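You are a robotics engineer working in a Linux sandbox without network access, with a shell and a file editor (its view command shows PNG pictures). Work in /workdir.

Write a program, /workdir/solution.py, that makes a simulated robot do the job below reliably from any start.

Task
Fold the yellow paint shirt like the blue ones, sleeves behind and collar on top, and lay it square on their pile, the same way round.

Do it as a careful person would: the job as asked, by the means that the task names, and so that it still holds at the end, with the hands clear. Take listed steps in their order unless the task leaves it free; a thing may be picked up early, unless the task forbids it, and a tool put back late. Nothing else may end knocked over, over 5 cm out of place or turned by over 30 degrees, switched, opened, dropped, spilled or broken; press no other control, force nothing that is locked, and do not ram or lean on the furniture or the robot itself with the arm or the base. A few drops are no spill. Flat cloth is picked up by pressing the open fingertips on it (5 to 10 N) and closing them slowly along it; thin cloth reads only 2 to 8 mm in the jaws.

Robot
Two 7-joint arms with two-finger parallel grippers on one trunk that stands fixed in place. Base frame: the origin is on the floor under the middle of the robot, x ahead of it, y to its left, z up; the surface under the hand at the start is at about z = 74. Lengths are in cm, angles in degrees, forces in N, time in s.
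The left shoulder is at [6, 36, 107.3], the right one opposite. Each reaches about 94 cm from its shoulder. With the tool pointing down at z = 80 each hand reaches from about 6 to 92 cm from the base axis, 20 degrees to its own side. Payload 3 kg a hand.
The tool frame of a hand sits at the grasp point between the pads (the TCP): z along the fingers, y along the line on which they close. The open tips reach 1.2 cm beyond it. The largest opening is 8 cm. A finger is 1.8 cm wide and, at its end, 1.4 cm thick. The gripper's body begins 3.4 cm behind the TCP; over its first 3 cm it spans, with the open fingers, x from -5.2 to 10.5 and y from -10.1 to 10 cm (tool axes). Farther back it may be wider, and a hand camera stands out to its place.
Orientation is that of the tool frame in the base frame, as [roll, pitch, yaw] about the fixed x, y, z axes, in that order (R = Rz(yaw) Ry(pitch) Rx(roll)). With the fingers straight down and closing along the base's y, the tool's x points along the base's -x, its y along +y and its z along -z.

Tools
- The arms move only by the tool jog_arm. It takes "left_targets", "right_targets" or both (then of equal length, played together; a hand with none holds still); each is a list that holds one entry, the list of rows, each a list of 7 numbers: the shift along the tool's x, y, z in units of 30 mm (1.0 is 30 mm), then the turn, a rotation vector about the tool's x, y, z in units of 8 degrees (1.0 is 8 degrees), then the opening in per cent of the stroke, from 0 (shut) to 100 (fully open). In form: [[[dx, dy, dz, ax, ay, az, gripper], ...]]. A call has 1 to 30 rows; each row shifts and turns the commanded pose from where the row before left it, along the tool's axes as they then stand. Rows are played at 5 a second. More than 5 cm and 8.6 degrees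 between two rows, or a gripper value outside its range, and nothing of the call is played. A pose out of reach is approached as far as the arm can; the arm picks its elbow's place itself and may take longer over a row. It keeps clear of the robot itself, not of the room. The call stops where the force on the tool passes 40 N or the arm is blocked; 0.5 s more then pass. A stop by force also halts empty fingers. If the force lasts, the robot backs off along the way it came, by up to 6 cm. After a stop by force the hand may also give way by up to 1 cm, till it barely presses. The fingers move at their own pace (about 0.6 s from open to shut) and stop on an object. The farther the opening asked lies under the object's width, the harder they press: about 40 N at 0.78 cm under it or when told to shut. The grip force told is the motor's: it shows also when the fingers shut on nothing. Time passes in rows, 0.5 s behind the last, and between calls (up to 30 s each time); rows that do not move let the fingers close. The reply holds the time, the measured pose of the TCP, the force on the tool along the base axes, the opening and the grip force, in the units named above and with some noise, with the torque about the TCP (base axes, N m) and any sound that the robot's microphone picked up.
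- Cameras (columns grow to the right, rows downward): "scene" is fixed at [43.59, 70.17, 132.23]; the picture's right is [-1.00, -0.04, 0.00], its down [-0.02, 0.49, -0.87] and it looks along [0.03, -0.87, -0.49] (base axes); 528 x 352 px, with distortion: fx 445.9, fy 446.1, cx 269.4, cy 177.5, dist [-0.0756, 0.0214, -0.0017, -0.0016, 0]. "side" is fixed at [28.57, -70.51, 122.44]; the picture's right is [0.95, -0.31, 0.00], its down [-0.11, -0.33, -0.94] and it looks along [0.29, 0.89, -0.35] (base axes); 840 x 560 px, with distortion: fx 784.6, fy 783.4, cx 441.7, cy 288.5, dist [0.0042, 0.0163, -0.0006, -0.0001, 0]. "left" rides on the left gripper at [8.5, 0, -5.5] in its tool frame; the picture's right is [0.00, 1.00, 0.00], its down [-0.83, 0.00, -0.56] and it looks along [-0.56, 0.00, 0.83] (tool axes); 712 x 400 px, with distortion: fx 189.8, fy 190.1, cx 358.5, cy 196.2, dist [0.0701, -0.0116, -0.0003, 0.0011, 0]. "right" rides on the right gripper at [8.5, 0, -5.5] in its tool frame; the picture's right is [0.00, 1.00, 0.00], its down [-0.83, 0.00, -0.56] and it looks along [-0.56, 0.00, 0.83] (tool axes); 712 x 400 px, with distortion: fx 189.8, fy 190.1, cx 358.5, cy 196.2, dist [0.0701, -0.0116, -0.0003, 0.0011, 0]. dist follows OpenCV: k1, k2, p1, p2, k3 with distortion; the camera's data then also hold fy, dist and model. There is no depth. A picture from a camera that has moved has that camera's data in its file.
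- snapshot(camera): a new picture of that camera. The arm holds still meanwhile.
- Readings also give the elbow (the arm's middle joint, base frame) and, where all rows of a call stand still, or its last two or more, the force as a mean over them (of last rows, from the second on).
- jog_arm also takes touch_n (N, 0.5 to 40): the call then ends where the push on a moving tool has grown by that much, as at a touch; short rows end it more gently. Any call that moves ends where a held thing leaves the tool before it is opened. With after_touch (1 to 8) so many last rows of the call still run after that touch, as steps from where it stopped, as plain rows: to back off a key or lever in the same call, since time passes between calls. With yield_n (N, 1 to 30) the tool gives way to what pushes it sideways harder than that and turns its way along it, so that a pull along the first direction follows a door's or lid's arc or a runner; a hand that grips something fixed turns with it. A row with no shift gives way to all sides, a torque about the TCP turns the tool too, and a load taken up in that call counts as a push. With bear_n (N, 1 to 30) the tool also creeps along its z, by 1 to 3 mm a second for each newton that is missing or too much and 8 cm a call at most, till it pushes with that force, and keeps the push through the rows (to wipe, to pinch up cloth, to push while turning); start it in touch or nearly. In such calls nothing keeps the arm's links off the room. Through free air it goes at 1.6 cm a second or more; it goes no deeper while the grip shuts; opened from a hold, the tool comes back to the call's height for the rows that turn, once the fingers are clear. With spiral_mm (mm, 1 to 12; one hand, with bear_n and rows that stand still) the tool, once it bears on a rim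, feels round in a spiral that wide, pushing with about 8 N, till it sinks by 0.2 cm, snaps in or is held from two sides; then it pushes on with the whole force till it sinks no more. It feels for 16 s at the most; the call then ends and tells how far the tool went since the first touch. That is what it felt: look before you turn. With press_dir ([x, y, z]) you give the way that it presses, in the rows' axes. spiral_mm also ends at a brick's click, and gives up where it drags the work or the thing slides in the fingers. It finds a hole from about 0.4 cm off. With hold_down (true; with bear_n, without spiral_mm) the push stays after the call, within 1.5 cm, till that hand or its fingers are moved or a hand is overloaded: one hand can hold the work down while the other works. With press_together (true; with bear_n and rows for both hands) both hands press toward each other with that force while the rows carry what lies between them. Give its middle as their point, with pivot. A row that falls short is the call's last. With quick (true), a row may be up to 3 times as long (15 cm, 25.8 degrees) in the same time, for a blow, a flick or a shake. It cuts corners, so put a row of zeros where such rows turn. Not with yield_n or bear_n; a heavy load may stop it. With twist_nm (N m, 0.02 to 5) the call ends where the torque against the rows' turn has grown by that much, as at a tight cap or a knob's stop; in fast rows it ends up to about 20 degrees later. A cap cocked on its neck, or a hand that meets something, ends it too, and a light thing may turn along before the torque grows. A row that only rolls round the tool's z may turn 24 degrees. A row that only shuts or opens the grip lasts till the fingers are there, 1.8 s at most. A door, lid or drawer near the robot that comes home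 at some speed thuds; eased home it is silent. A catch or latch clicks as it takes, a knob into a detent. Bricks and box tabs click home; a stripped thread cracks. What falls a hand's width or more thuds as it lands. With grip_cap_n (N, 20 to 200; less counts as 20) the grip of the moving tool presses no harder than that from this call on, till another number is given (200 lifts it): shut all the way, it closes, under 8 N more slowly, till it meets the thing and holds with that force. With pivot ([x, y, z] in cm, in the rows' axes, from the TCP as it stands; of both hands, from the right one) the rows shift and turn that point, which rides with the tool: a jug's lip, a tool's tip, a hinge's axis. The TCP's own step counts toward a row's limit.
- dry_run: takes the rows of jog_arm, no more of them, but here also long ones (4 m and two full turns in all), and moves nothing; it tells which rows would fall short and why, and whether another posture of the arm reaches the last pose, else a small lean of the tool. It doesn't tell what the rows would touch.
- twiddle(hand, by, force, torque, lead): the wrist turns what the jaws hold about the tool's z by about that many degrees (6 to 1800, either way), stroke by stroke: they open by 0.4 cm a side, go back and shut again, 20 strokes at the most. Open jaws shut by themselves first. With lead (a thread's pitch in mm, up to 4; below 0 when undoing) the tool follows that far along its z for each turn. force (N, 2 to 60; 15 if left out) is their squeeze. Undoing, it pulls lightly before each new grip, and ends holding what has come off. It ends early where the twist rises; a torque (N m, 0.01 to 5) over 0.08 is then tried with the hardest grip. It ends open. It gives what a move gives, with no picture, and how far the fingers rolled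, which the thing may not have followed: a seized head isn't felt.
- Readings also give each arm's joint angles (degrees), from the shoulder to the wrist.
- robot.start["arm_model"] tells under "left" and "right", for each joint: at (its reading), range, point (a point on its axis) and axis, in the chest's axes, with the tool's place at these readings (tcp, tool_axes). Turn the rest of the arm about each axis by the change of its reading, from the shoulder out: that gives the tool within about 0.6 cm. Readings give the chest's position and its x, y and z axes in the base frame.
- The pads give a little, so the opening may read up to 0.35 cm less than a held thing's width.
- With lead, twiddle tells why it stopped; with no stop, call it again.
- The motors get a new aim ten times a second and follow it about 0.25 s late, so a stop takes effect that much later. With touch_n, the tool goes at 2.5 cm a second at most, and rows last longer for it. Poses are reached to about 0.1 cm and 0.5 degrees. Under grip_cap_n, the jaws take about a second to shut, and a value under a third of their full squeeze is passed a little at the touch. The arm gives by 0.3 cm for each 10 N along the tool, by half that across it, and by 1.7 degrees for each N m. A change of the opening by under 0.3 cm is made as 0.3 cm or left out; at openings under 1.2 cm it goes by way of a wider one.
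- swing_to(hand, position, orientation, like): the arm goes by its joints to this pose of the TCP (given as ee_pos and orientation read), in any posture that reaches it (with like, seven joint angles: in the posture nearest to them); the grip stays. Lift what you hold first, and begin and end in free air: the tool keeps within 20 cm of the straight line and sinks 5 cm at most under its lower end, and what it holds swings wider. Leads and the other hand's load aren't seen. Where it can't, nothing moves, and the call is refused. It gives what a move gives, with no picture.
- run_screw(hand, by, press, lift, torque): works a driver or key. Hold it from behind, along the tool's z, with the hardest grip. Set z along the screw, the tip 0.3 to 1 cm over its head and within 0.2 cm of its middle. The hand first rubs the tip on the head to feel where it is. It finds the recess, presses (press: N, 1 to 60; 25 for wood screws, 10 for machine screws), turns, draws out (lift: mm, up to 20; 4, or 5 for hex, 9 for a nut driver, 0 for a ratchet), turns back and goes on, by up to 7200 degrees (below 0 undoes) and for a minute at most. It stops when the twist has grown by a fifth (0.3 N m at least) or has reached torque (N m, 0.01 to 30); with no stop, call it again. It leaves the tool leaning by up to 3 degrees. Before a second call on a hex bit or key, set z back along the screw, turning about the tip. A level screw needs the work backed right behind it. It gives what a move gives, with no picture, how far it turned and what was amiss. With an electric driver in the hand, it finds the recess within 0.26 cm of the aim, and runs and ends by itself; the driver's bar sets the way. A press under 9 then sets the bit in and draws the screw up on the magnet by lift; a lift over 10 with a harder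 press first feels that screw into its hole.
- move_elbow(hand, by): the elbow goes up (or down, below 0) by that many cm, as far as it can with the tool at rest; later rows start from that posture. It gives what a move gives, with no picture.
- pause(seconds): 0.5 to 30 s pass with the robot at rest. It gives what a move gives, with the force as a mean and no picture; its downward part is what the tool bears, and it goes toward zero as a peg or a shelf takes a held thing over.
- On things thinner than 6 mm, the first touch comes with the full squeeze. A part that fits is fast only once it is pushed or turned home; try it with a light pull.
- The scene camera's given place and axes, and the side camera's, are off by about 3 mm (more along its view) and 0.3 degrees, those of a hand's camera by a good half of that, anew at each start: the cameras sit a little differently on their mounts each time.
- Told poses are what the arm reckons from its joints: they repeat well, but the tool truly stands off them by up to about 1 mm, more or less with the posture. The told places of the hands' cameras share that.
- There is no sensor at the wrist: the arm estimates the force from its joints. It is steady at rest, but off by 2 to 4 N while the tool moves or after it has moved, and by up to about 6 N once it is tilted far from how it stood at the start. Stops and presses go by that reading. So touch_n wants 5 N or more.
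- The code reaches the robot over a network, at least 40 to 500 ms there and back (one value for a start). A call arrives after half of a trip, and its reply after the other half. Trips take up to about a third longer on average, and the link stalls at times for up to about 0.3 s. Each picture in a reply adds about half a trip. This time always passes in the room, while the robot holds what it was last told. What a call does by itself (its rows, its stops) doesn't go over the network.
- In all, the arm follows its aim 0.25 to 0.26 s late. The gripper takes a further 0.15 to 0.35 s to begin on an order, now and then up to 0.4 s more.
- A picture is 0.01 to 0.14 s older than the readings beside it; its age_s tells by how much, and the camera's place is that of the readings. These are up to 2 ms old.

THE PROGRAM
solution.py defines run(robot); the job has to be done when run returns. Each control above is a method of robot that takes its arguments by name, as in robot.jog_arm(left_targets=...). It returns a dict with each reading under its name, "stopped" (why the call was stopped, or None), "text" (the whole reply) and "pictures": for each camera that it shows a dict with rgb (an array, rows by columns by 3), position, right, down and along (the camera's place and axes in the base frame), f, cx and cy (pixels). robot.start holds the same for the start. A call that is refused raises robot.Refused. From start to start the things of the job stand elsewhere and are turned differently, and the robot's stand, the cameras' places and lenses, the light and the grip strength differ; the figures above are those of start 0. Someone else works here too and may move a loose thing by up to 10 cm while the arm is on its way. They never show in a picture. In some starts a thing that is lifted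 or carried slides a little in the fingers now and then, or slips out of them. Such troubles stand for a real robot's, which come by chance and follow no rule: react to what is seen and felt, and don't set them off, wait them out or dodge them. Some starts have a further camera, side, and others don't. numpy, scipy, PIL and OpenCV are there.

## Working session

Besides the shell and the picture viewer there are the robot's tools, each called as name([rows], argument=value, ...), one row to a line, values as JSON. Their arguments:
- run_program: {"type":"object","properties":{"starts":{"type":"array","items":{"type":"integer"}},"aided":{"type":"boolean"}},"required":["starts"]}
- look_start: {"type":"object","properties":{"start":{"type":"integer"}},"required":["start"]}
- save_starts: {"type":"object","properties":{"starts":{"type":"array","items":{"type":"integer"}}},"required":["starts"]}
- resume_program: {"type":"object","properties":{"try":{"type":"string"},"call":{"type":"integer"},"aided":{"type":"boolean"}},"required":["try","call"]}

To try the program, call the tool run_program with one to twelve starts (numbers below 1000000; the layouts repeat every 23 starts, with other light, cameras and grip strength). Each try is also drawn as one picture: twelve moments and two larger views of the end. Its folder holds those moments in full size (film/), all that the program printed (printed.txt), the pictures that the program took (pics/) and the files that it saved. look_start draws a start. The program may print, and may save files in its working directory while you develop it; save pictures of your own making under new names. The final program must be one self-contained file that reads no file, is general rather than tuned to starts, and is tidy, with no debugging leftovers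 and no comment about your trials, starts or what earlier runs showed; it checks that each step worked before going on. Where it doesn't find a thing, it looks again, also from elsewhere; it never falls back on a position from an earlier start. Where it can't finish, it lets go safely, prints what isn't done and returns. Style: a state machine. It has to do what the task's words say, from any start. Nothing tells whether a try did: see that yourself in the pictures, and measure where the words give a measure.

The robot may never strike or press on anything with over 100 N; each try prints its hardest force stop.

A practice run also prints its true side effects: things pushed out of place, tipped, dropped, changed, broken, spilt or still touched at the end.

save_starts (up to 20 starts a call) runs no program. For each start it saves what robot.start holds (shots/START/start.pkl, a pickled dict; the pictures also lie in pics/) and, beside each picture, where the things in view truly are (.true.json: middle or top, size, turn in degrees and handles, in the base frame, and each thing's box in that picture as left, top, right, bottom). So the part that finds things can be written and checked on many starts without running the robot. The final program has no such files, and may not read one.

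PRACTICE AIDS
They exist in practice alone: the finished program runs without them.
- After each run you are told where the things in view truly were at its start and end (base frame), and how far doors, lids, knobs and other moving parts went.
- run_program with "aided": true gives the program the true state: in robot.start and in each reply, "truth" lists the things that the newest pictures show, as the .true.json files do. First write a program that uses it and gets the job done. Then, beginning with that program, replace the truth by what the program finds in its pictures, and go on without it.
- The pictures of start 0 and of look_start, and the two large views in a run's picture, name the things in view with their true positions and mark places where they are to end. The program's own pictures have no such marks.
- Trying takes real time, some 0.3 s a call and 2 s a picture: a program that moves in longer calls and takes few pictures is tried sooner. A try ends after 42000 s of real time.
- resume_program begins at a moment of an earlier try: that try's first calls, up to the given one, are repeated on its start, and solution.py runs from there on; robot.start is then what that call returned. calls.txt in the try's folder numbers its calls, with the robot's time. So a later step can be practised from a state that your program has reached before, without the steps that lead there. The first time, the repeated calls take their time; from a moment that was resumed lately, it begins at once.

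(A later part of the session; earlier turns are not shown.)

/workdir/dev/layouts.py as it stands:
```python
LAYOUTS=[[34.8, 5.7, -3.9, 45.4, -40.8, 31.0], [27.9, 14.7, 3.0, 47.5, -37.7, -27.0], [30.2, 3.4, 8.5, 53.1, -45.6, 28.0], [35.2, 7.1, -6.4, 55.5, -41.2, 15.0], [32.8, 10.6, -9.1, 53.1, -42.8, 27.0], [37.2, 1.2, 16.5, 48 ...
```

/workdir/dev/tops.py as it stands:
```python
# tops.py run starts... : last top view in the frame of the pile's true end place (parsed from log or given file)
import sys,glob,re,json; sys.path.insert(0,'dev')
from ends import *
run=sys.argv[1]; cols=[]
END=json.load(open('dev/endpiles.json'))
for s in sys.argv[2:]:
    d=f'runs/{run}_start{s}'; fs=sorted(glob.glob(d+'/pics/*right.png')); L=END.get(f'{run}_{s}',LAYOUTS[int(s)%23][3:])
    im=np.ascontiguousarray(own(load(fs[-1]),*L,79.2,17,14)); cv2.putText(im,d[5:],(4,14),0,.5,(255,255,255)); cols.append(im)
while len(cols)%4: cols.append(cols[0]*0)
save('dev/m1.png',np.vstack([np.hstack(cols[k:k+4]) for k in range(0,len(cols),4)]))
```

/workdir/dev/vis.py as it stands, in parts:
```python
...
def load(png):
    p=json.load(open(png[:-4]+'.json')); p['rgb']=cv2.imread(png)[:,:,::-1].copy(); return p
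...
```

```bash
cd /workdir && python3 - <<'EOF'
import json
E=json.load(open('dev/endpiles.json'))
E.update({"034_13814":[52.4,-46.5,-20],"034_13815":[59.7,-51.3,2]})
json.dump(E,open('dev/endpiles.json','w'))
EOF
python3 dev/meas.py '034_*'; python3 dev/tops.py 034 13801 13803 13806 13807 13808 13814 13815 13817 13818 13820 13821 13809
```

```text
034_start13801    L1  size 23.5 x 20.4  fold w 18.5 shoulder w 19.8 skew  3.0 worst edge 1.1 fill 0.97  edges near/right/far/left [-0.  -0.4  0.6  1.1]
034_start13803    L3  size 22.4 x 19.1  fold w 17.7 shoulder w 18.3 skew  5.0 worst edge 1.0 fill 0.98  edges near/right/far/left [ 0.2  0.8 -0.3  1. ]
034_start13806    L6  size 23.2 x 18.5  fold w 17.9 shoulder w 18.4 skew -3.0 worst edge 0.3 fill 0.98  edges near/right/far/left [-0.3  0.1 -0.  -0.3]
034_start13807    L7  size 22.5 x 18.2  fold w 17.8 shoulder w 18.2 skew -1.0 worst edge 0.4 fill 0.99  edges near/right/far/left [ 0.4  0.3  0.1 -0.4]
034_start13808    L8  size 22.4 x 19.3  fold w 17.7 shoulder w 19.1 skew  1.5 worst edge 0.6 fill 0.96  edges near/right/far/left [-0.1  0.  -0.6  0.4]
034_start13809    L9  size 22.7 x 18.7  fold w 17.4 shoulder w 18.7 skew  1.5 worst edge 0.3 fill 0.96  edges near/right/far/left [-0.2  0.3 -0.3  0.1]
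034_start13814    L14 size 21.9 x 18.6  fold w 17.7 shoulder w 18.6 skew -0.5 worst edge 0.7 fill 0.98  edges near/right/far/left [ 0.3 -0.4 -0.7 -0.7]
034_start13815    L15 size 23.4 x 18.9  fold w 17.0 shoulder w 18.8 skew -2.0 worst edge 0.6 fill 0.97  edges near/right/far/left [ 0.1 -0.4  0.6 -0.4]
034_start13817    L17 size 22.6 x 18.5  fold w 17.7 shoulder w 18.2 skew -2.0 worst edge 0.9 fill 0.99  edges near/right/far/left [ 0.3 -0.6  0.  -0.9]
034_start13818    L18 size 22.6 x 18.9  fold w 17.5 shoulder w 18.9 skew  1.5 worst edge 0.4 fill 0.97  edges near/right/far/left [-0.1  0.1 -0.4  0.1]
034_start13820    L20 size 22.6 x 19.0  fold w 16.9 shoulder w 19.0 skew -1.0 worst edge 0.5 fill 0.97  edges near/right/far/left [ 0.  -0.5 -0.3 -0.4]
034_start13821    L21 size 23.0 x 19.2  fold w 17.5 shoulder w 19.2 skew -4.0 worst edge 1.1 fill 0.97  edges near/right/far/left [ 0.4 -1.1  0.5 -0.8]
mean [22.74 18.94 17.61 18.76 -0.08  0.67  0.97] sd [0.45 0.53 0.4  0.46 2.52 0.28 0.01]
```

View /workdir/dev/m1.png

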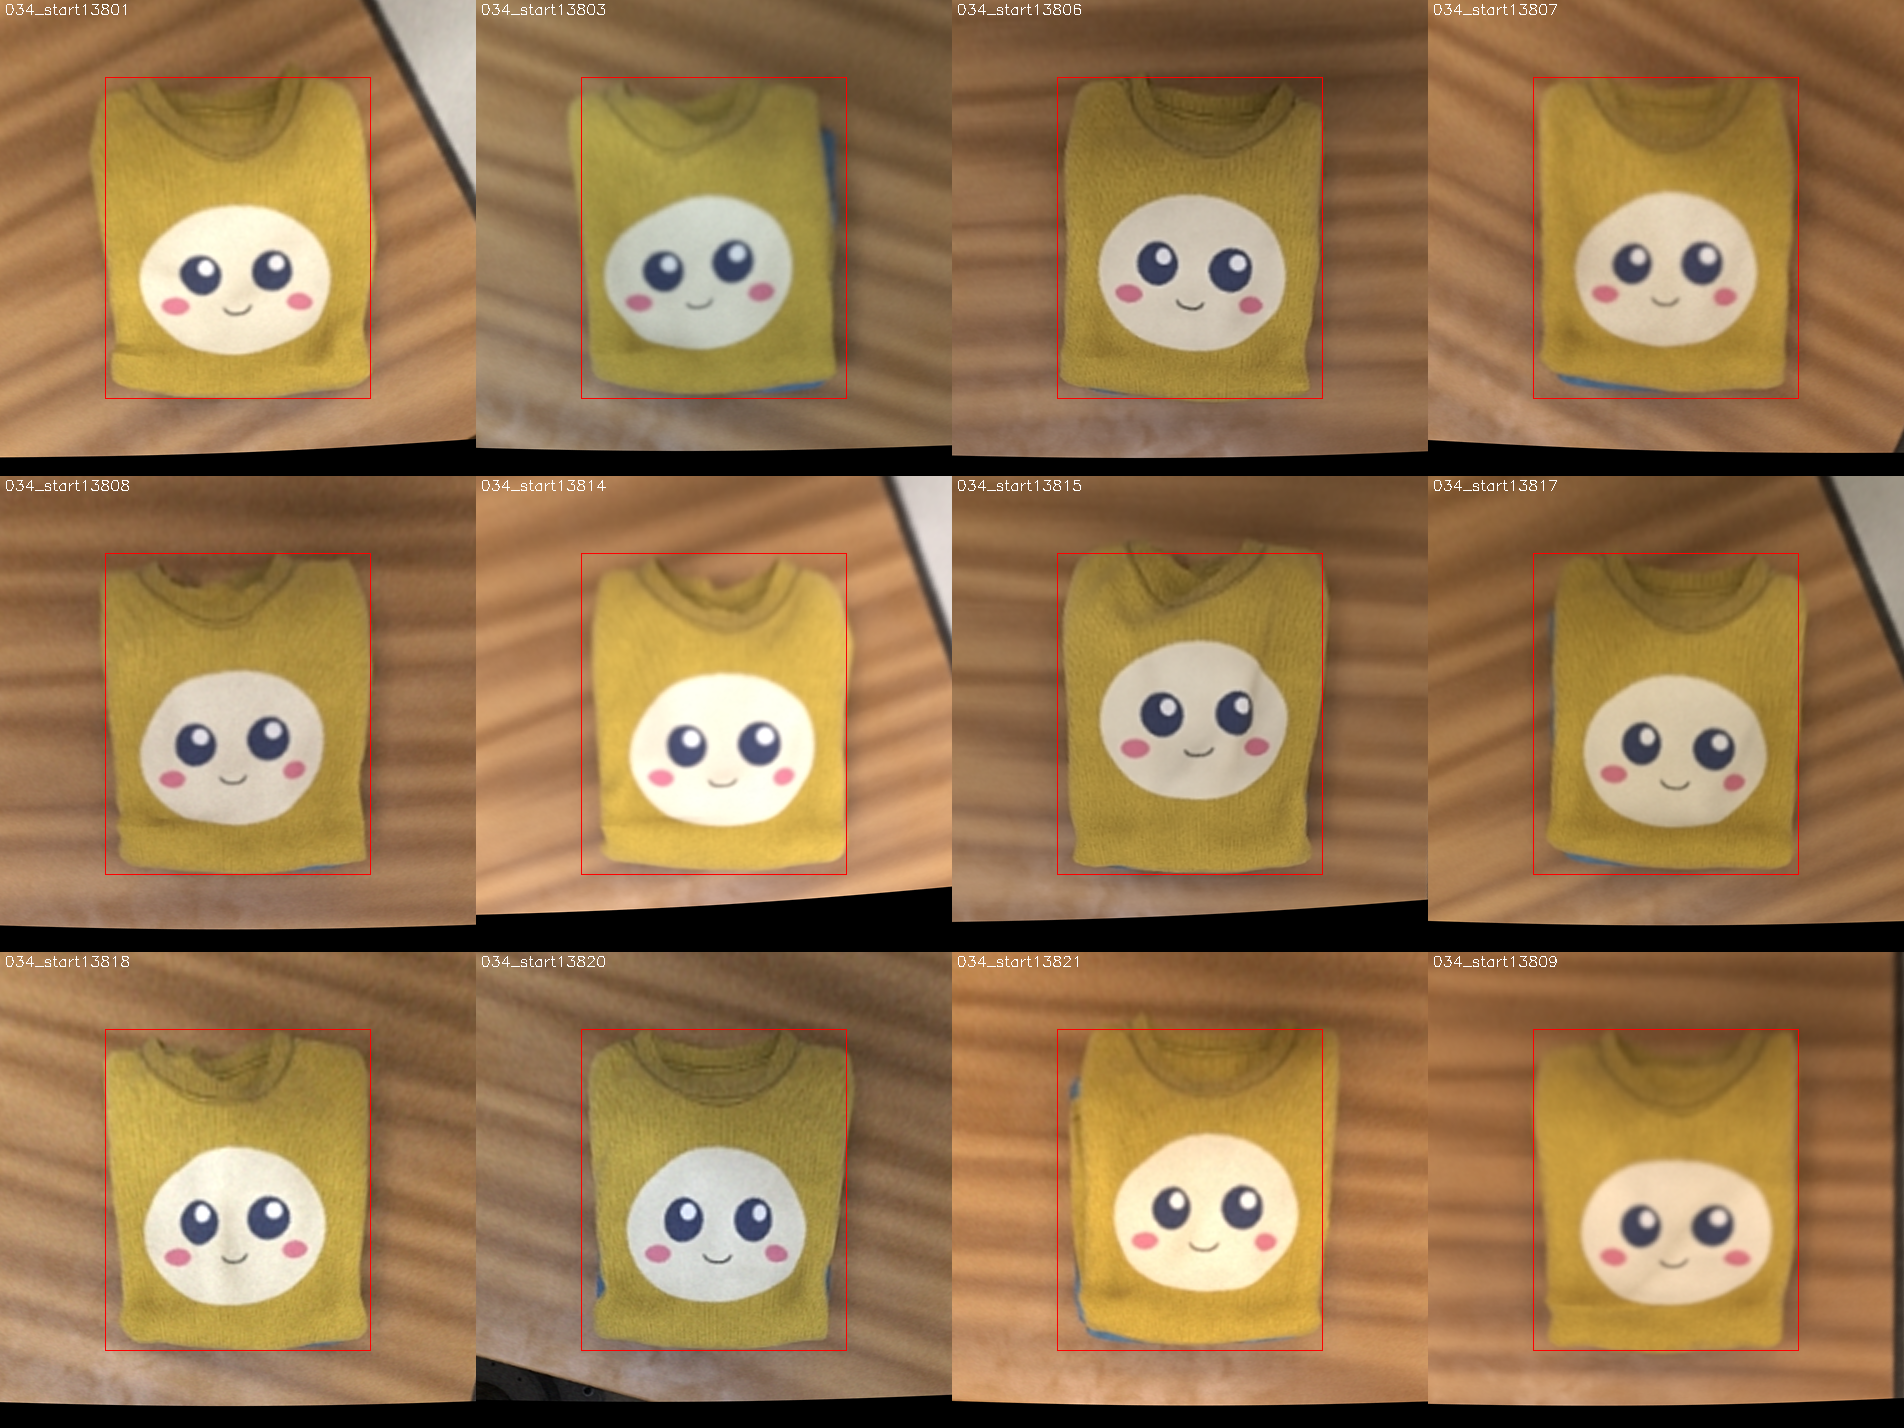

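run_program(starts=[92000,92002,92004,92005,92010,92011,92012,92013,92016,92019,92022,92015])

```text
start 92000: the program ran to its end; ended at 84 s after 37 calls; force stops 0; side effects: none; picture: runs/035_start92000/film.png
truly, at the start (base frame, cm): yellow paint shirt middle [57.9, 4.1, 74.2], its own corners (two of the hem, then the upper outer ends) [[35.9, 22.3, 74.2], [33.7, -11.0, 74.2], [67.6, -21.9, 74.3], [71.1, 28.5, 74.3]], the middle of its top edge [78.1, 2.7, 74.2], 100% lying open; folded blue paint shirt middle [45.4, -40.8, 77.1], turned -59.0 degrees; folded blue paint shirt middle [45.9, -40.3, 75.0], turned -61.0 degrees
truly, at the end (base frame, cm): yellow paint shirt middle [44.9, -41.1, 79.7], its own corners (two of the hem, then the upper outer ends) [[50.9, -36.1, 79.0], [51.5, -38.4, 78.9], [49.4, -38.5, 78.3], [52.2, -42.2, 80.6]], the middle of its top edge [54.2, -34.0, 78.3], 28% lying open; folded blue paint shirt middle [45.4, -40.8, 77.1], turned -59.0 degrees; folded blue paint shirt middle [45.9, -40.3, 75.0], turned -61.0 degrees
truly, parts that move: door lever turns from 0 (shut) to 40 (open) degrees: -0 at the start, -0 to -0 on the way, -0 at the end
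The folded shirt measures 21.5 by 18.4 cm at (45.6, -40.5) at 32.1 degrees; the pile is at (45.5, -40.7) at 30.1 degrees.
Done: the yellow shirt lies folded on the pile.

start 92002: the program ran to its end; ended at 73 s after 34 calls; force stops 0; side effects: none; picture: runs/035_start92002/film.png
truly, at the start (base frame, cm): yellow paint shirt middle [53.1, 6.8, 74.2], its own corners (two of the hem, then the upper outer ends) [[27.8, 19.9, 74.2], [32.6, -13.0, 74.2], [68.1, -16.5, 74.3], [60.8, 33.4, 74.3]], the middle of its top edge [73.2, 9.8, 74.2], 100% lying open; folded blue paint shirt middle [53.1, -45.6, 77.1], turned -62.0 degrees; folded blue paint shirt middle [53.8, -45.1, 75.0], turned -64.0 degrees
truly, at the end (base frame, cm): yellow paint shirt middle [52.4, -45.8, 79.8], its own corners (two of the hem, then the upper outer ends) [[58.3, -41.2, 78.4], [59.2, -43.6, 79.4], [56.6, -43.7, 79.3], [59.6, -47.2, 81.0]], the middle of its top edge [62.4, -39.8, 78.3], 27% lying open; folded blue paint shirt middle [53.1, -45.6, 77.1], turned -62.0 degrees; folded blue paint shirt middle [53.8, -45.1, 75.0], turned -64.0 degrees
truly, parts that move: door lever turns from 0 (shut) to 40 (open) degrees: -0 at the start, -0 to -0 on the way, -0 at the end
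The folded shirt measures 21.6 by 18.1 cm at (53.0, -45.5) at 29.6 degrees; the pile is at (53.2, -45.5) at 27.1 degrees.
Done: the yellow shirt lies folded on the pile.

start 92004: the program ran to its end; ended at 84 s after 37 calls; force stops 0; side effects: none; picture: runs/035_start92004/film.png
truly, at the start (base frame, cm): yellow paint shirt middle [55.7, 6.9, 74.2], its own corners (two of the hem, then the upper outer ends) [[35.4, 27.0, 74.2], [30.2, -5.9, 74.2], [63.1, -19.8, 74.3], [71.0, 30.0, 74.3]], the middle of its top edge [75.7, 3.7, 74.2], 100% lying open; folded blue paint shirt middle [53.1, -42.8, 77.1], turned -63.0 degrees; folded blue paint shirt middle [53.7, -42.3, 75.0], turned -66.0 degrees
truly, at the end (base frame, cm): yellow paint shirt middle [52.4, -43.3, 79.7], its own corners (two of the hem, then the upper outer ends) [[58.5, -39.9, 79.1], [59.7, -41.1, 80.1], [56.8, -40.6, 79.3], [59.5, -46.7, 80.3]], the middle of its top edge [62.1, -38.0, 78.3], 27% lying open; folded blue paint shirt middle [53.1, -42.8, 77.1], turned -63.0 degrees; folded blue paint shirt middle [53.7, -42.3, 75.0], turned -66.0 degrees
The folded shirt measures 21.7 by 17.2 cm at (52.9, -43.3) at 26.5 degrees; the pile is at (53.1, -43.0) at 25.0 degrees.
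Done: the yellow shirt lies folded on the pile.

start 92005: the program ran to its end; ended at 79 s after 34 calls; force stops 0; side effects: none; picture: runs/035_start92005/film.png
truly, at the start (base frame, cm): yellow paint shirt middle [59.4, 7.8, 74.2], its own corners (two of the hem, then the upper outer ends) [[32.5, 17.2, 74.2], [41.9, -14.8, 74.2], [77.6, -13.2, 74.3], [63.2, 35.2, 74.3]], the middle of its top edge [78.8, 13.5, 74.2], 100% lying open; folded blue paint shirt middle [48.1, -35.0, 77.1], turned -117.0 degrees; folded blue paint shirt middle [49.0, -34.6, 75.0], turned -119.0 degrees
truly, at the end (base frame, cm): yellow paint shirt middle [47.3, -34.4, 79.6], its own corners (two of the hem, then the upper outer ends) [[58.5, -33.6, 78.7], [52.4, -41.0, 78.6], [51.5, -37.7, 79.4], [49.7, -40.4, 80.4]], the middle of its top edge [57.3, -39.1, 78.3], 27% lying open; folded blue paint shirt middle [48.1, -35.0, 77.1], turned -117.0 degrees; folded blue paint shirt middle [49.0, -34.6, 75.0], turned -119.0 degrees
truly, parts that move: door lever turns from 0 (shut) to 40 (open) degrees: -0 at the start, -0 to -0 on the way, -0 at the end
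The folded shirt measures 21.5 by 18.3 cm at (48.0, -34.6) at -25.8 degrees; the pile is at (48.4, -34.7) at -24.8 degrees.
Done: the yellow shirt lies folded on the pile.

start 92010: the program ran to its end; ended at 81 s after 37 calls; force stops 0; side effects: none; picture: runs/035_start92010/film.png
truly, at the start (base frame, cm): yellow paint shirt middle [51.3, -7.8, 74.2], its own corners (two of the hem, then the upper outer ends) [[28.6, 9.4, 74.2], [27.7, -23.8, 74.2], [62.1, -33.3, 74.3], [63.4, 17.1, 74.3]], the middle of its top edge [71.6, -8.3, 74.2], 100% lying open; folded blue paint shirt middle [43.3, -48.7, 77.1], turned -95.0 degrees; folded blue paint shirt middle [44.3, -48.9, 75.0], turned -98.0 degrees
truly, at the end (base frame, cm): yellow paint shirt middle [42.5, -48.8, 79.6], its own corners (two of the hem, then the upper outer ends) [[50.1, -47.7, 78.8], [49.5, -51.1, 78.7], [47.8, -47.0, 79.0], [47.2, -54.6, 80.3]], the middle of its top edge [53.5, -49.0, 78.3], 27% lying open; folded blue paint shirt middle [43.3, -48.7, 77.1], turned -95.0 degrees; folded blue paint shirt middle [44.3, -48.9, 75.0], turned -98.0 degrees
The folded shirt measures 21.7 by 18.4 cm at (42.7, -48.8) at -5.8 degrees; the pile is at (43.2, -48.7) at -3.8 degrees.
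Done: the yellow shirt lies folded on the pile.

start 92011: the program ran to its end; ended at 69 s after 37 calls; force stops 0; side effects: none; picture: runs/035_start92011/film.png
truly, at the start (base frame, cm): yellow paint shirt middle [54.7, 6.6, 74.2], its own corners (two of the hem, then the upper outer ends) [[35.6, 27.8, 74.2], [28.5, -4.7, 74.2], [60.5, -20.5, 74.3], [71.3, 28.8, 74.3]], the middle of its top edge [74.5, 2.3, 74.2], 100% lying open; folded blue paint shirt middle [50.0, -44.2, 77.1], turned -100.0 degrees; folded blue paint shirt middle [51.0, -44.4, 75.0], turned -102.0 degrees
truly, at the end (base frame, cm): yellow paint shirt middle [49.5, -44.1, 79.8], its own corners (two of the hem, then the upper outer ends) [[55.1, -43.2, 78.3], [55.7, -47.9, 78.6], [54.2, -44.5, 78.4], [54.0, -50.2, 81.0]], the middle of its top edge [59.6, -43.8, 78.3], 26% lying open; folded blue paint shirt middle [50.0, -44.2, 77.1], turned -100.0 degrees; folded blue paint shirt middle [51.0, -44.4, 75.0], turned -102.0 degrees
truly, parts that move: door lever turns from 0 (shut) to 40 (open) degrees: -0 at the start, -0 to -0 on the way, -0 at the end
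The folded shirt measures 20.8 by 18.1 cm at (49.8, -44.1) at -8.5 degrees; the pile is at (50.0, -43.9) at -8.0 degrees.
Done: the yellow shirt lies folded on the pile.

start 92012: the program ran to its end; ended at 76 s after 34 calls; force stops 0; side effects: none; picture: runs/035_start92012/film.png
truly, at the start (base frame, cm): yellow paint shirt middle [53.8, 3.7, 74.2], its own corners (two of the hem, then the upper outer ends) [[32.3, 22.4, 74.2], [29.2, -10.7, 74.2], [62.9, -22.5, 74.3], [67.6, 27.7, 74.3]], the middle of its top edge [74.0, 1.8, 74.2], 100% lying open; folded blue paint shirt middle [45.1, -36.7, 77.1], turned -100.0 degrees; folded blue paint shirt middle [46.1, -37.0, 75.0], turned -103.0 degrees
truly, at the end (base frame, cm): yellow paint shirt middle [43.8, -36.8, 79.7], its own corners (two of the hem, then the upper outer ends) [[50.4, -36.6, 78.7], [49.1, -39.0, 79.0], [47.7, -38.1, 78.5], [48.0, -42.5, 80.6]], the middle of its top edge [55.3, -38.5, 78.3], 27% lying open; folded blue paint shirt middle [45.1, -36.7, 77.1], turned -100.0 degrees; folded blue paint shirt middle [46.1, -37.0, 75.0], turned -103.0 degrees
The folded shirt measures 22.3 by 18.2 cm at (44.5, -37.0) at -11.0 degrees; the pile is at (45.0, -36.7) at -9.0 degrees.
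Done: the yellow shirt lies folded on the pile.

start 92013: the program ran to its end; ended at 78 s after 37 calls; force stops 0; side effects: none; picture: runs/035_start92013/film.png
truly, at the start (base frame, cm): yellow paint shirt middle [52.2, 3.5, 74.2], its own corners (two of the hem, then the upper outer ends) [[28.5, 19.4, 74.2], [29.6, -13.8, 74.2], [64.5, -21.3, 74.3], [62.9, 29.1, 74.3]], the middle of its top edge [72.5, 4.2, 74.2], 100% lying open; folded blue paint shirt middle [51.4, -38.4, 77.1], turned -89.0 degrees; folded blue paint shirt middle [52.5, -38.1, 75.0], turned -92.0 degrees
truly, at the end (base frame, cm): yellow paint shirt middle [50.9, -38.4, 79.7], its own corners (two of the hem, then the upper outer ends) [[60.0, -32.7, 79.2], [58.2, -39.9, 79.0], [55.6, -35.9, 78.9], [56.4, -43.4, 81.2]], the middle of its top edge [62.3, -37.5, 78.3], 27% lying open; folded blue paint shirt middle [51.4, -38.4, 77.1], turned -89.0 degrees; folded blue paint shirt middle [52.5, -38.1, 75.0], turned -92.0 degrees
truly, parts that move: door lever turns from 0 (shut) to 40 (open) degrees: -0 at the start, -0 to -0 on the way, -0 at the end
The folded shirt measures 21.3 by 19.0 cm at (51.5, -38.2) at -2.0 degrees; the pile is at (51.6, -38.3) at 2.0 degrees.
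Done: the yellow shirt lies folded on the pile.

start 92016: the program ran to its end; ended at 75 s after 34 calls; force stops 0; side effects: none; picture: runs/035_start92016/film.png
truly, at the start (base frame, cm): yellow paint shirt middle [50.7, 1.7, 74.2], its own corners (two of the hem, then the upper outer ends) [[27.0, 17.6, 74.2], [28.1, -15.7, 74.2], [63.0, -23.1, 74.3], [60.9, 27.1, 74.3]], the middle of its top edge [70.9, 2.4, 74.2], 100% lying open; folded blue paint shirt middle [53.8, -41.3, 77.1], turned -64.0 degrees; folded blue paint shirt middle [54.5, -40.7, 75.0], turned -67.0 degrees
truly, at the end (base frame, cm): yellow paint shirt middle [53.7, -41.3, 79.8], its own corners (two of the hem, then the upper outer ends) [[58.8, -36.6, 78.9], [58.6, -40.4, 78.7], [58.4, -40.6, 78.3], [61.0, -43.7, 81.4]], the middle of its top edge [64.7, -36.7, 78.0], 27% lying open; folded blue paint shirt middle [53.8, -41.3, 77.1], turned -64.0 degrees; folded blue paint shirt middle [54.5, -40.7, 75.0], turned -67.0 degrees
The folded shirt measures 21.2 by 17.8 cm at (54.1, -40.9) at 24.9 degrees; the pile is at (53.8, -41.1) at 25.4 degrees.
Done: the yellow shirt lies folded on the pile.

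start 92019: the program ran to its end; ended at 76 s after 37 calls; force stops 0; side effects: none; picture: runs/035_start92019/film.png
truly, at the start (base frame, cm): yellow paint shirt middle [57.3, 11.0, 74.2], its own corners (two of the hem, then the upper outer ends) [[33.4, 26.6, 74.2], [35.0, -6.7, 74.2], [70.0, -13.6, 74.3], [67.6, 36.8, 74.3]], the middle of its top edge [77.6, 12.0, 74.2], 100% lying open; folded blue paint shirt middle [52.8, -39.5, 77.1], turned -108.0 degrees; folded blue paint shirt middle [53.7, -39.3, 75.0], turned -110.0 degrees
truly, at the end (base frame, cm): yellow paint shirt middle [52.0, -39.2, 79.7], its own corners (two of the hem, then the upper outer ends) [[58.0, -38.8, 78.6], [57.4, -44.3, 79.4], [56.3, -41.9, 79.1], [55.4, -45.7, 80.4]], the middle of its top edge [63.6, -42.2, 78.2], 28% lying open; folded blue paint shirt middle [52.8, -39.5, 77.1], turned -108.0 degrees; folded blue paint shirt middle [53.7, -39.3, 75.0], turned -110.0 degrees
The folded shirt measures 22.2 by 18.3 cm at (52.9, -39.5) at -16.6 degrees; the pile is at (53.0, -39.6) at -19.6 degrees.
Done: the yellow shirt lies folded on the pile.

start 92022: the program ran to its end; ended at 86 s after 37 calls; force stops 0; side effects: none; picture: runs/035_start92022/film.png
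truly, at the start (base frame, cm): yellow paint shirt middle [57.1, 7.4, 74.2], its own corners (two of the hem, then the upper outer ends) [[31.2, 19.3, 74.2], [37.6, -13.4, 74.2], [73.3, -15.1, 74.3], [63.4, 34.4, 74.3]], the middle of its top edge [77.0, 11.4, 74.2], 100% lying open; folded blue paint shirt middle [51.5, -39.3, 77.1], turned -110.0 degrees; folded blue paint shirt middle [52.4, -38.9, 75.0], turned -113.0 degrees
truly, at the end (base frame, cm): yellow paint shirt middle [50.7, -39.0, 79.7], its own corners (two of the hem, then the upper outer ends) [[57.9, -39.6, 78.5], [56.7, -42.6, 78.9], [56.4, -39.4, 78.5], [54.2, -45.2, 80.3]], the middle of its top edge [61.5, -43.0, 78.5], 28% lying open; folded blue paint shirt middle [51.5, -39.3, 77.1], turned -110.0 degrees; folded blue paint shirt middle [52.4, -38.9, 75.0], turned -113.0 degrees
The folded shirt measures 22.3 by 18.5 cm at (51.3, -39.4) at -20.2 degrees; the pile is at (51.6, -39.2) at -20.7 degrees.
Done: the yellow shirt lies folded on the pile.

start 92015: the program ran to its end; ended at 123 s after 48 calls; force stops 0; side effects: none; picture: runs/035_start92015/film.png
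truly, at the start (base frame, cm): yellow paint shirt middle [54.2, 0.7, 74.2], its own corners (two of the hem, then the upper outer ends) [[30.8, 17.0, 74.2], [31.3, -16.3, 74.2], [66.1, -24.3, 74.3], [65.3, 26.1, 74.3]], the middle of its top edge [74.5, 1.1, 74.2], 100% lying open; folded blue paint shirt middle [60.7, -50.6, 77.1], turned -85.0 degrees; folded blue paint shirt middle [61.9, -49.9, 75.0], turned -87.0 degrees
truly, at the end (base frame, cm): yellow paint shirt middle [59.3, -52.1, 79.7], its own corners (two of the hem, then the upper outer ends) [[63.1, -51.0, 78.8], [64.7, -53.6, 78.7], [63.4, -52.8, 78.2], [66.4, -56.8, 79.4]], the middle of its top edge [71.4, -51.8, 76.6], 27% lying open; folded blue paint shirt middle [59.5, -51.6, 77.1], turned -88.0 degrees; folded blue paint shirt middle [60.8, -51.2, 75.0], turned -88.0 degrees
truly, parts that move: door lever turns from 0 (shut) to 40 (open) degrees: -0 at the start, -0 to -0 on the way, -0 at the end
The folded shirt measures 22.2 by 17.5 cm at (59.4, -40.8) at 6.2 degrees; the pile is at (59.0, -40.3) at 5.2 degrees.
The folded shirt measures 22.3 by 17.5 cm at (59.9, -52.2) at 0.8 degrees; the pile is at (59.6, -51.7) at -0.2 degrees.
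Done: the yellow shirt lies folded on the pile.
```

```bash
cd /workdir && python3 - <<'EOF'
import json
E=json.load(open('dev/endpiles.json'))
E.update({"035_92015":[59.5,-51.6,2]})
json.dump(E,open('dev/endpiles.json','w'))
EOF
python3 dev/meas.py '035_*'; python3 dev/tops.py 035 92000 92002 92004 92005 92010 92011 92012 92013 92016 92019 92022 92015
```

```text
035_start92000    L0  size 22.6 x 19.5  fold w 17.1 shoulder w 19.5 skew  0.0 worst edge 0.7 fill 0.96  edges near/right/far/left [ 0.7 -0.2  0.3  0.4]
035_start92002    L2  size 22.5 x 19.0  fold w 17.2 shoulder w 19.0 skew  0.0 worst edge 0.4 fill 0.97  edges near/right/far/left [0.4 0.1 0.  0.2]
035_start92004    L4  size 23.0 x 17.8  fold w 17.1 shoulder w 17.8 skew -2.0 worst edge 1.0 fill 0.99  edges near/right/far/left [-0.1  0.1 -0.1 -1. ]
035_start92005    L5  size 22.3 x 19.1  fold w 18.1 shoulder w 18.9 skew  2.0 worst edge 0.6 fill 0.97  edges near/right/far/left [ 0.2  0.4 -0.4  0.6]
035_start92010    L10 size 22.5 x 19.2  fold w 17.0 shoulder w 19.2 skew  1.0 worst edge 0.7 fill 0.97  edges near/right/far/left [-0.3 -0.4 -0.7 -0.1]
035_start92011    L11 size 21.5 x 18.7  fold w 16.9 shoulder w 18.7 skew  1.0 worst edge 0.7 fill 0.96  edges near/right/far/left [ 0.7  0.3 -0.6  0.1]
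035_start92012    L12 size 23.4 x 19.0  fold w 17.9 shoulder w 18.8 skew -1.0 worst edge 0.6 fill 0.98  edges near/right/far/left [-0.6 -0.4 -0.1 -0.3]
035_start92013    L13 size 22.1 x 20.0  fold w 16.7 shoulder w 20.0 skew -2.0 worst edge 0.7 fill 0.95  edges near/right/far/left [ 0.6 -0.7 -0.1  0.5]
035_start92015    L15 size 23.1 x 18.0  fold w 17.4 shoulder w 18.0 skew -0.5 worst edge 1.1 fill 0.97  edges near/right/far/left [ 0.5 -0.2  0.6 -1.1]
035_start92016    L16 size 21.8 x 18.3  fold w 17.9 shoulder w 18.2 skew  0.0 worst edge 1.0 fill 0.99  edges near/right/far/left [ 1.   0.6 -0.  -0. ]
035_start92019    L19 size 23.0 x 19.0  fold w 17.7 shoulder w 18.9 skew  0.5 worst edge 0.3 fill 0.96  edges near/right/far/left [0.1 0.1 0.3 0.2]
035_start92022    L22 size 23.5 x 19.4  fold w 17.8 shoulder w 19.4 skew -2.0 worst edge 0.5 fill 0.96  edges near/right/far/left [-0.2 -0.5  0.4 -0. ]
mean [22.61 18.91 17.4  18.86 -0.25  0.69  0.97] sd [0.58 0.61 0.43 0.61 1.25 0.24 0.01]
```

View /workdir/dev/m1.png

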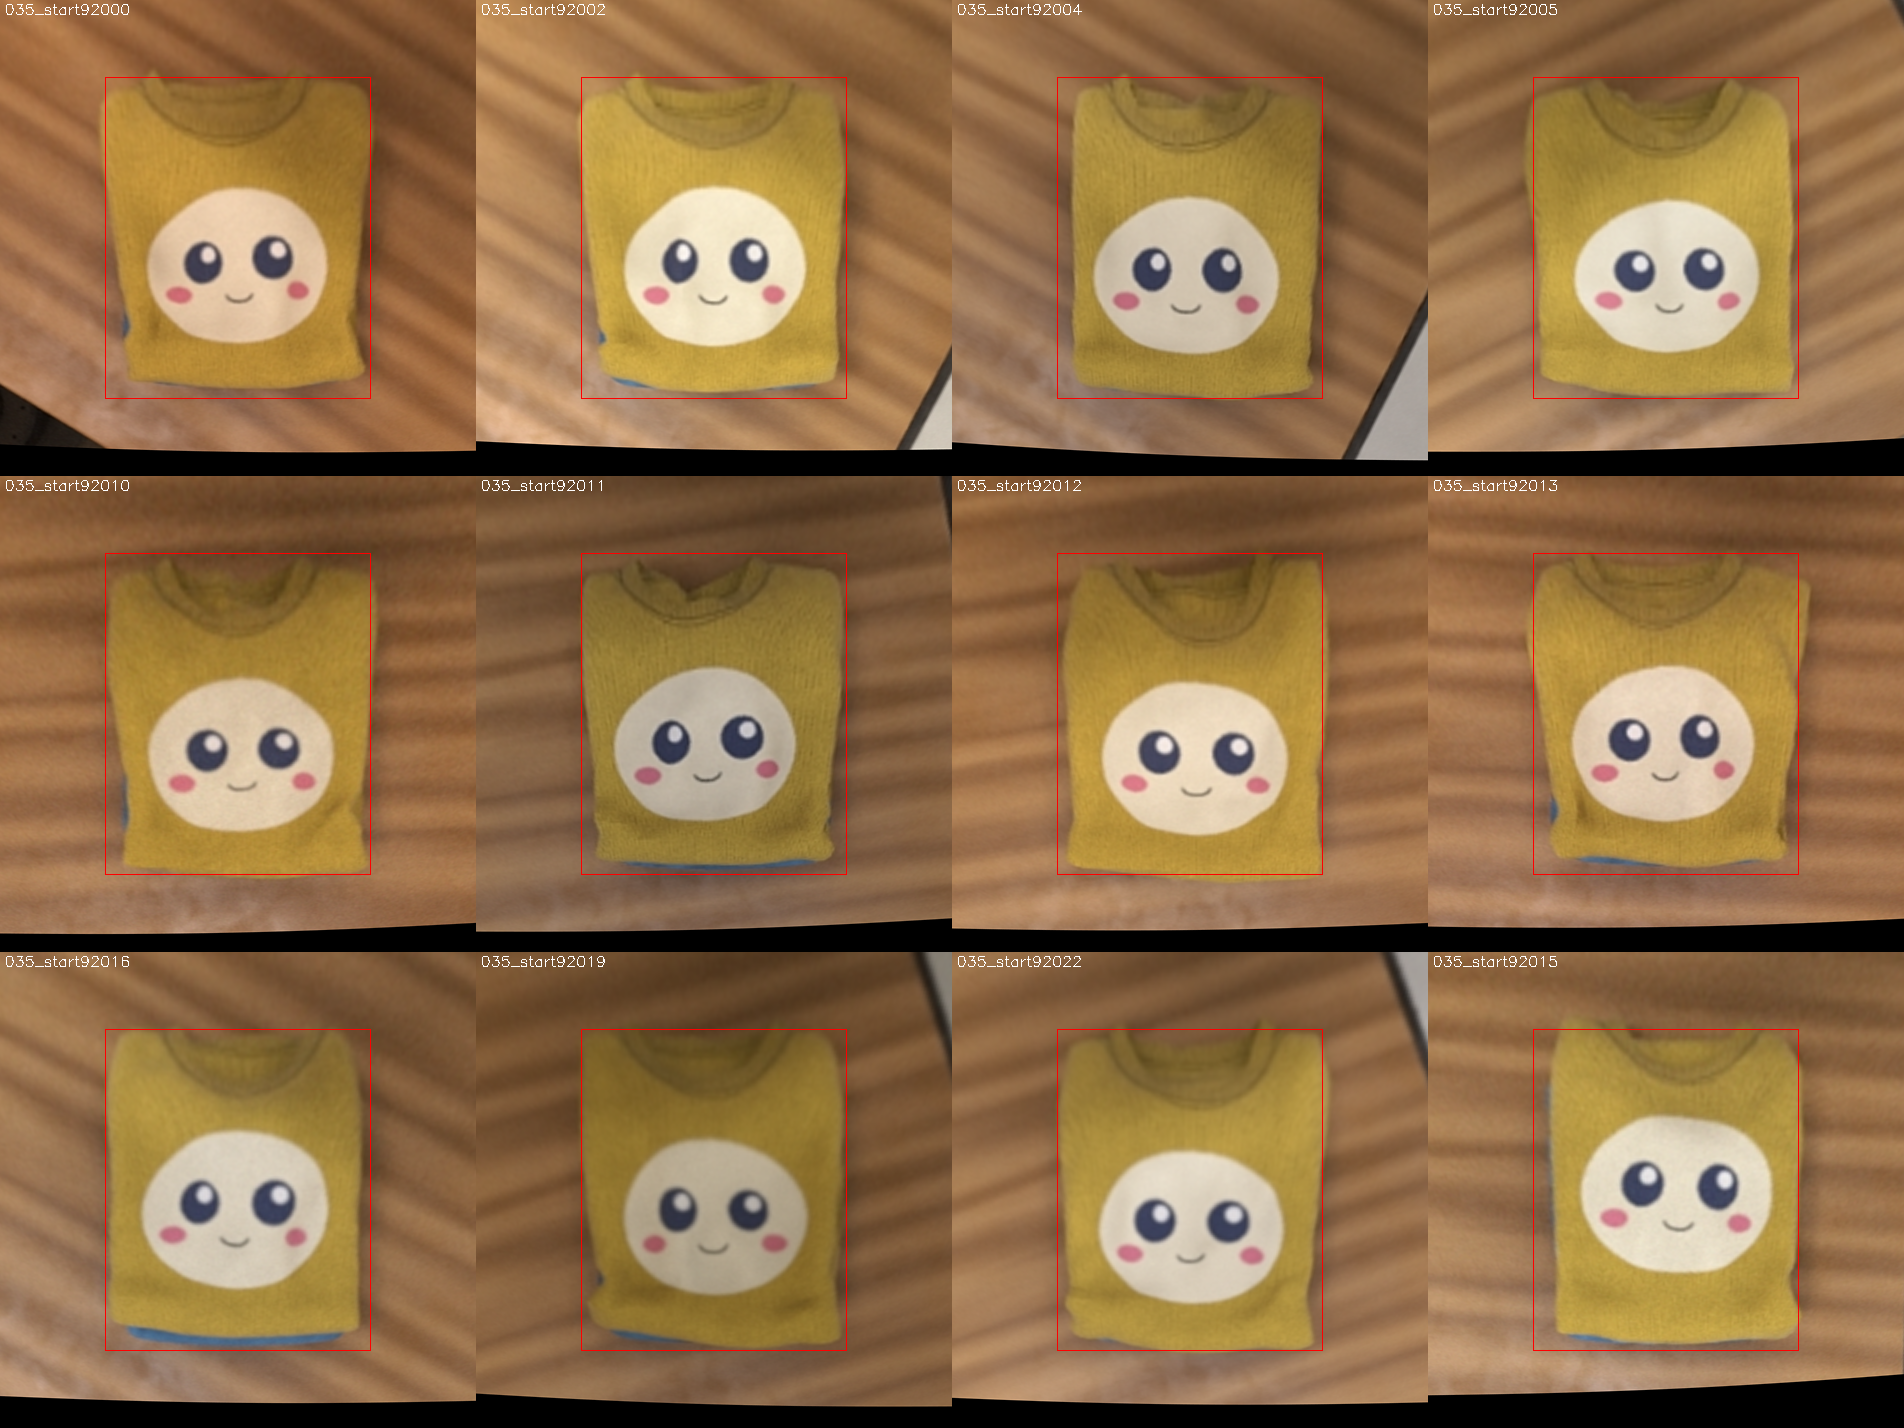

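```bash
cd /workdir && cut -c1-250 runs/032_start9215/log.txt | sed -n '/find_packet 4/,$p' | grep -v '^      joints' | head -60; grep -h 'find_packet 2' runs/0{29,32,33}_*/log.txt | awk '{print $(NF-1), $NF}' | tr '\n' ' '
```

```text
   > find_packet 44.2 by 18.0 cm at (51.3, 15.7) at 1.5 degrees fill 1.00 print 105 [ 7.3 -0.3]
  [17] 48.3  | l [50.0, 32.0, 104.1] Fz2.0 g7.99 | r [59.7, -50.6, 107.4] Fz-0.3 g8.01
  [18] T centre=[53.1, 15.5, 74.7] corners=[[30.0, 23.8, 74.4], [30.3, 6.6, 74.6], [72.8, 7.2, 74.9], [72.2, 24.1, 75.2]] top_z=76.4 own_corners=[[29.8, 18.0, 74.1], [30.3, 13.6, 74.1], [64.6, 22.5, 74.1], [64.5, 9.0, 74.6]] neck=[73.1, 16.2, 74.2]
   > find_pile (60.8, -50.6) at 5.0 degrees 0.91
  [19] 52.5  | l [50.0, 32.0, 104.1] Fz2.4 g7.99 | r [65.2, -65.2, 94.0] Fz-0.1 g8.01
  [20] 54.8  | l [50.0, 32.0, 104.1] Fz2.2 g7.99 | r [64.9, -64.1, 75.8] Fz0.3 g8.01
  [21] 59.9  | l [50.0, 32.0, 104.1] Fz2.4 g7.99 | r [60.5, -49.8, 75.8] Fz0.2 g8.01
  [22] 62.2  | l [50.1, 32.0, 104.1] Fz3.1 g7.99 | r [62.2, -54.3, 94.0] Fz0.6 g8.01
  [23] 65.2  | l [50.0, 32.0, 104.0] Fz2.8 g7.99 | r [56.6, -39.9, 107.2] Fz-0.6 g8.01
  [24] T centre=[53.1, 15.5, 74.7] corners=[[30.0, 23.8, 74.4], [30.3, 6.6, 74.6], [72.8, 7.2, 74.9], [72.2, 24.1, 75.2]] top_z=76.4 own_corners=[[29.8, 18.0, 74.1], [30.3, 13.6, 74.1], [64.6, 22.5, 74.1], [64.5, 9.0, 74.6]] neck=[73.1, 16.2, 74.2]
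   > find_pile (59.0, -39.9) at 7.1 degrees 0.91
  [25] 69.2  | l [50.8, 32.7, 103.9] Fz3.2 g7.99 | r [51.7, -1.5, 104.1] Fz-0.8 g8.01
  [26] 70.5 hand=right position=[51.7, -1.49, 104.13] orientation=[-180.0, -0.2, -88.4] like=[7, 7, 29, 115, -4, 58, -55]  | l [50.8, 32.7, 103.9] Fz1.8 g7.99 | r [51.7, -1.5, 104.2] Fz-1.1 g8.01
  [27] 73.5  | l [49.5, 20.8, 89.0] Fz3.9 g7.08 | r [49.9, 10.4, 89.0] Fz0.1 g7.19
  [28] dry every row is in reach
  [29] T centre=[53.1, 15.5, 74.7] corners=[[30.0, 23.8, 74.4], [30.3, 6.6, 74.6], [72.8, 7.2, 74.9], [72.2, 24.1, 75.2]] top_z=76.4 own_corners=[[29.8, 18.0, 74.1], [30.3, 13.6, 74.1], [64.6, 22.5, 74.1], [64.5, 9.0, 74.6]] neck=[73.1, 16.2, 74.2]
   > lies_at (np.True_, array([ 6.442e+02,  5.300e+00, -4.000e-01,  0.000e+00, -5.000e-01]))
  [31] 75.7  | l [49.6, 20.8, 76.6] Fz2.9 g7.08 | r [49.8, 10.4, 76.6] Fz-0.2 g7.19
  [32] 77.6 bear_n=7.5  | l [49.6, 20.7, 76.1] Fz3.7 g7.08 | r [49.8, 10.7, 75.8] Fz6.1 g7.19
  [33] 81.3 bear_n=7.5  | l [49.6, 20.6, 75.9] Fz9.9 g0.9 | r [49.8, 10.9, 75.8] Fz7.7 g0.88
  [34] 84.9  | l [49.4, 20.9, 100.8] Fz-0.4 g0.88 | r [50.0, 10.4, 100.6] Fz-0.3 g0.88
  [35] 89.8  | l [60.4, -34.4, 102.3] Fz2.2 g0.84 | r [61.8, -44.7, 102.3] Fz0.7 g0.86
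  [36] T centre=[62.5, -39.6, 93.3] corners=[[59.3, -32.1, 84.6], [61.6, -47.8, 102.6], [68.5, -46.6, 82.4], [66.7, -31.2, 82.7]] top_z=103.7 own_corners=[[61.2, -36.4, 83.9], [61.0, -40.7, 85.0], [59.0, -40.3, 86.5], [64.2, -44.3, 88.0]] neck=[63.8,
   > find_pile (59.1, -40.1) at 4.5 degrees 0.71
  [38] 95.1  | l [50.2, -35.7, 81.1] Fz4.4 g0.79 | r [51.0, -46.0, 81.0] Fz0.6 g0.86
  [39] 97.2  | l [49.9, -35.8, 80.9] Fz3.8 g2.79 | r [51.1, -46.1, 80.9] Fz0.8 g2.75
  [40] 98.9  | l [49.6, -35.8, 87.2] Fz0.4 g2.79 | r [50.6, -46.0, 87.2] Fz-1.2 g2.75
  [41] 101.6  | l [59.0, -16.0, 98.0] Fz2.6 g2.79 | r [57.1, -50.3, 98.2] Fz-0.6 g2.75
  [42] 105.4  | l [49.9, 32.1, 104.0] Fz1.6 g8.01 | r [58.0, -40.2, 107.2] Fz-0.9 g7.96
  [43] T centre=[59.0, -40.3, 79.7] corners=[[48.1, -33.7, 79.8], [49.7, -49.1, 79.5], [71.3, -48.4, 77.6], [69.8, -30.1, 78.1]] top_z=82.1 own_corners=[[65.2, -36.6, 79.1], [65.0, -40.5, 79.5], [63.9, -40.6, 78.2], [65.8, -44.5, 80.3]] neck=[70.9, -
   > find_packet 21.5 by 18.0 cm at (59.4, -40.0) at 4.8 degrees fill 0.96 print 114 [-1.2 -0.6]
   > faults_of ([], array([ 0.4, -0.1]), np.float64(3.125))
  [46] 109.3  | l [49.9, 32.1, 104.0] Fz1.1 g8.01 | r [56.6, -25.3, 94.1] Fz0.6 g7.96
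  [47] 112.4  | l [49.9, 32.0, 104.0] Fz2.7 g8.01 | r [56.8, -26.3, 75.8] Fz-1.3 g7.96
  [48] 117.2  | l [49.9, 32.0, 104.0] Fz3.1 g8.01 | r [59.0, -40.3, 75.7] Fz-0.4 g7.96
  [49] 119.5  | l [49.9, 32.0, 104.0] Fz1.9 g8.01 | r [58.3, -35.9, 94.1] Fz-1.5 g7.96
  [50] 122.6  | l [50.0, 32.0, 104.0] Fz1.9 g8.01 | r [59.9, -50.7, 107.2] Fz-0.9 g7.96
  [51] T centre=[59.4, -51.6, 79.7] corners=[[49.2, -44.1, 79.8], [49.5, -59.6, 79.4], [71.0, -60.6, 77.6], [71.0, -42.3, 78.1]] top_z=82.1 own_corners=[[66.0, -48.4, 79.1], [65.4, -52.3, 79.5], [64.3, -52.2, 78.2], [65.9, -56.3, 80.3]] neck=[71.4, -
   > find_packet 21.6 by 18.0 cm at (59.9, -51.4) at 0.0 degrees fill 0.97 print 113 [-1.3 -0.5]
   > faults_of ([], array([ 0.4, -0.1]), np.float64(3.125))
[-2.1 -0.1] -0. ] 1. ] [-2.5 -0.2] [-2.5 -0.4] [-2.6 -0.1] [-1.8 0.4] [-1.9 0.3] [-1.7 0.5] [-1.7 0.3] [-2.3 0.2] [-2.3 0.2] [-2.4 0.1] [-2.4 0.3] [-2.4 0.1] [-2.3 0.6] [-2.3 0.4] [-2.4 0.4] [-2.1 0.7] [-2.9 0.5] [-2.3 0.1] [-2.6 1.3] [-2.6 1.2] [-1.9 0.1] [-2.4 0.2] [-2. 0.6] [-1.7 -0.1] [-1.9 -0.2] [-1.2 -0.6] [-1.3 -0.5] [-2.1 0.1] -0. ] [-2.2 0.6] [-2.7 0.3] [-2.1 0.4] [-1.9 -0.2] [-2.4 0.1] [-2.4 -0.4] -0. ] [-2.2 0.6] 0. ] [-2.3 0.4] [-2.1 0.1] [-2.1 -0.3] 0. ] [-2.5 -0.1] 
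```

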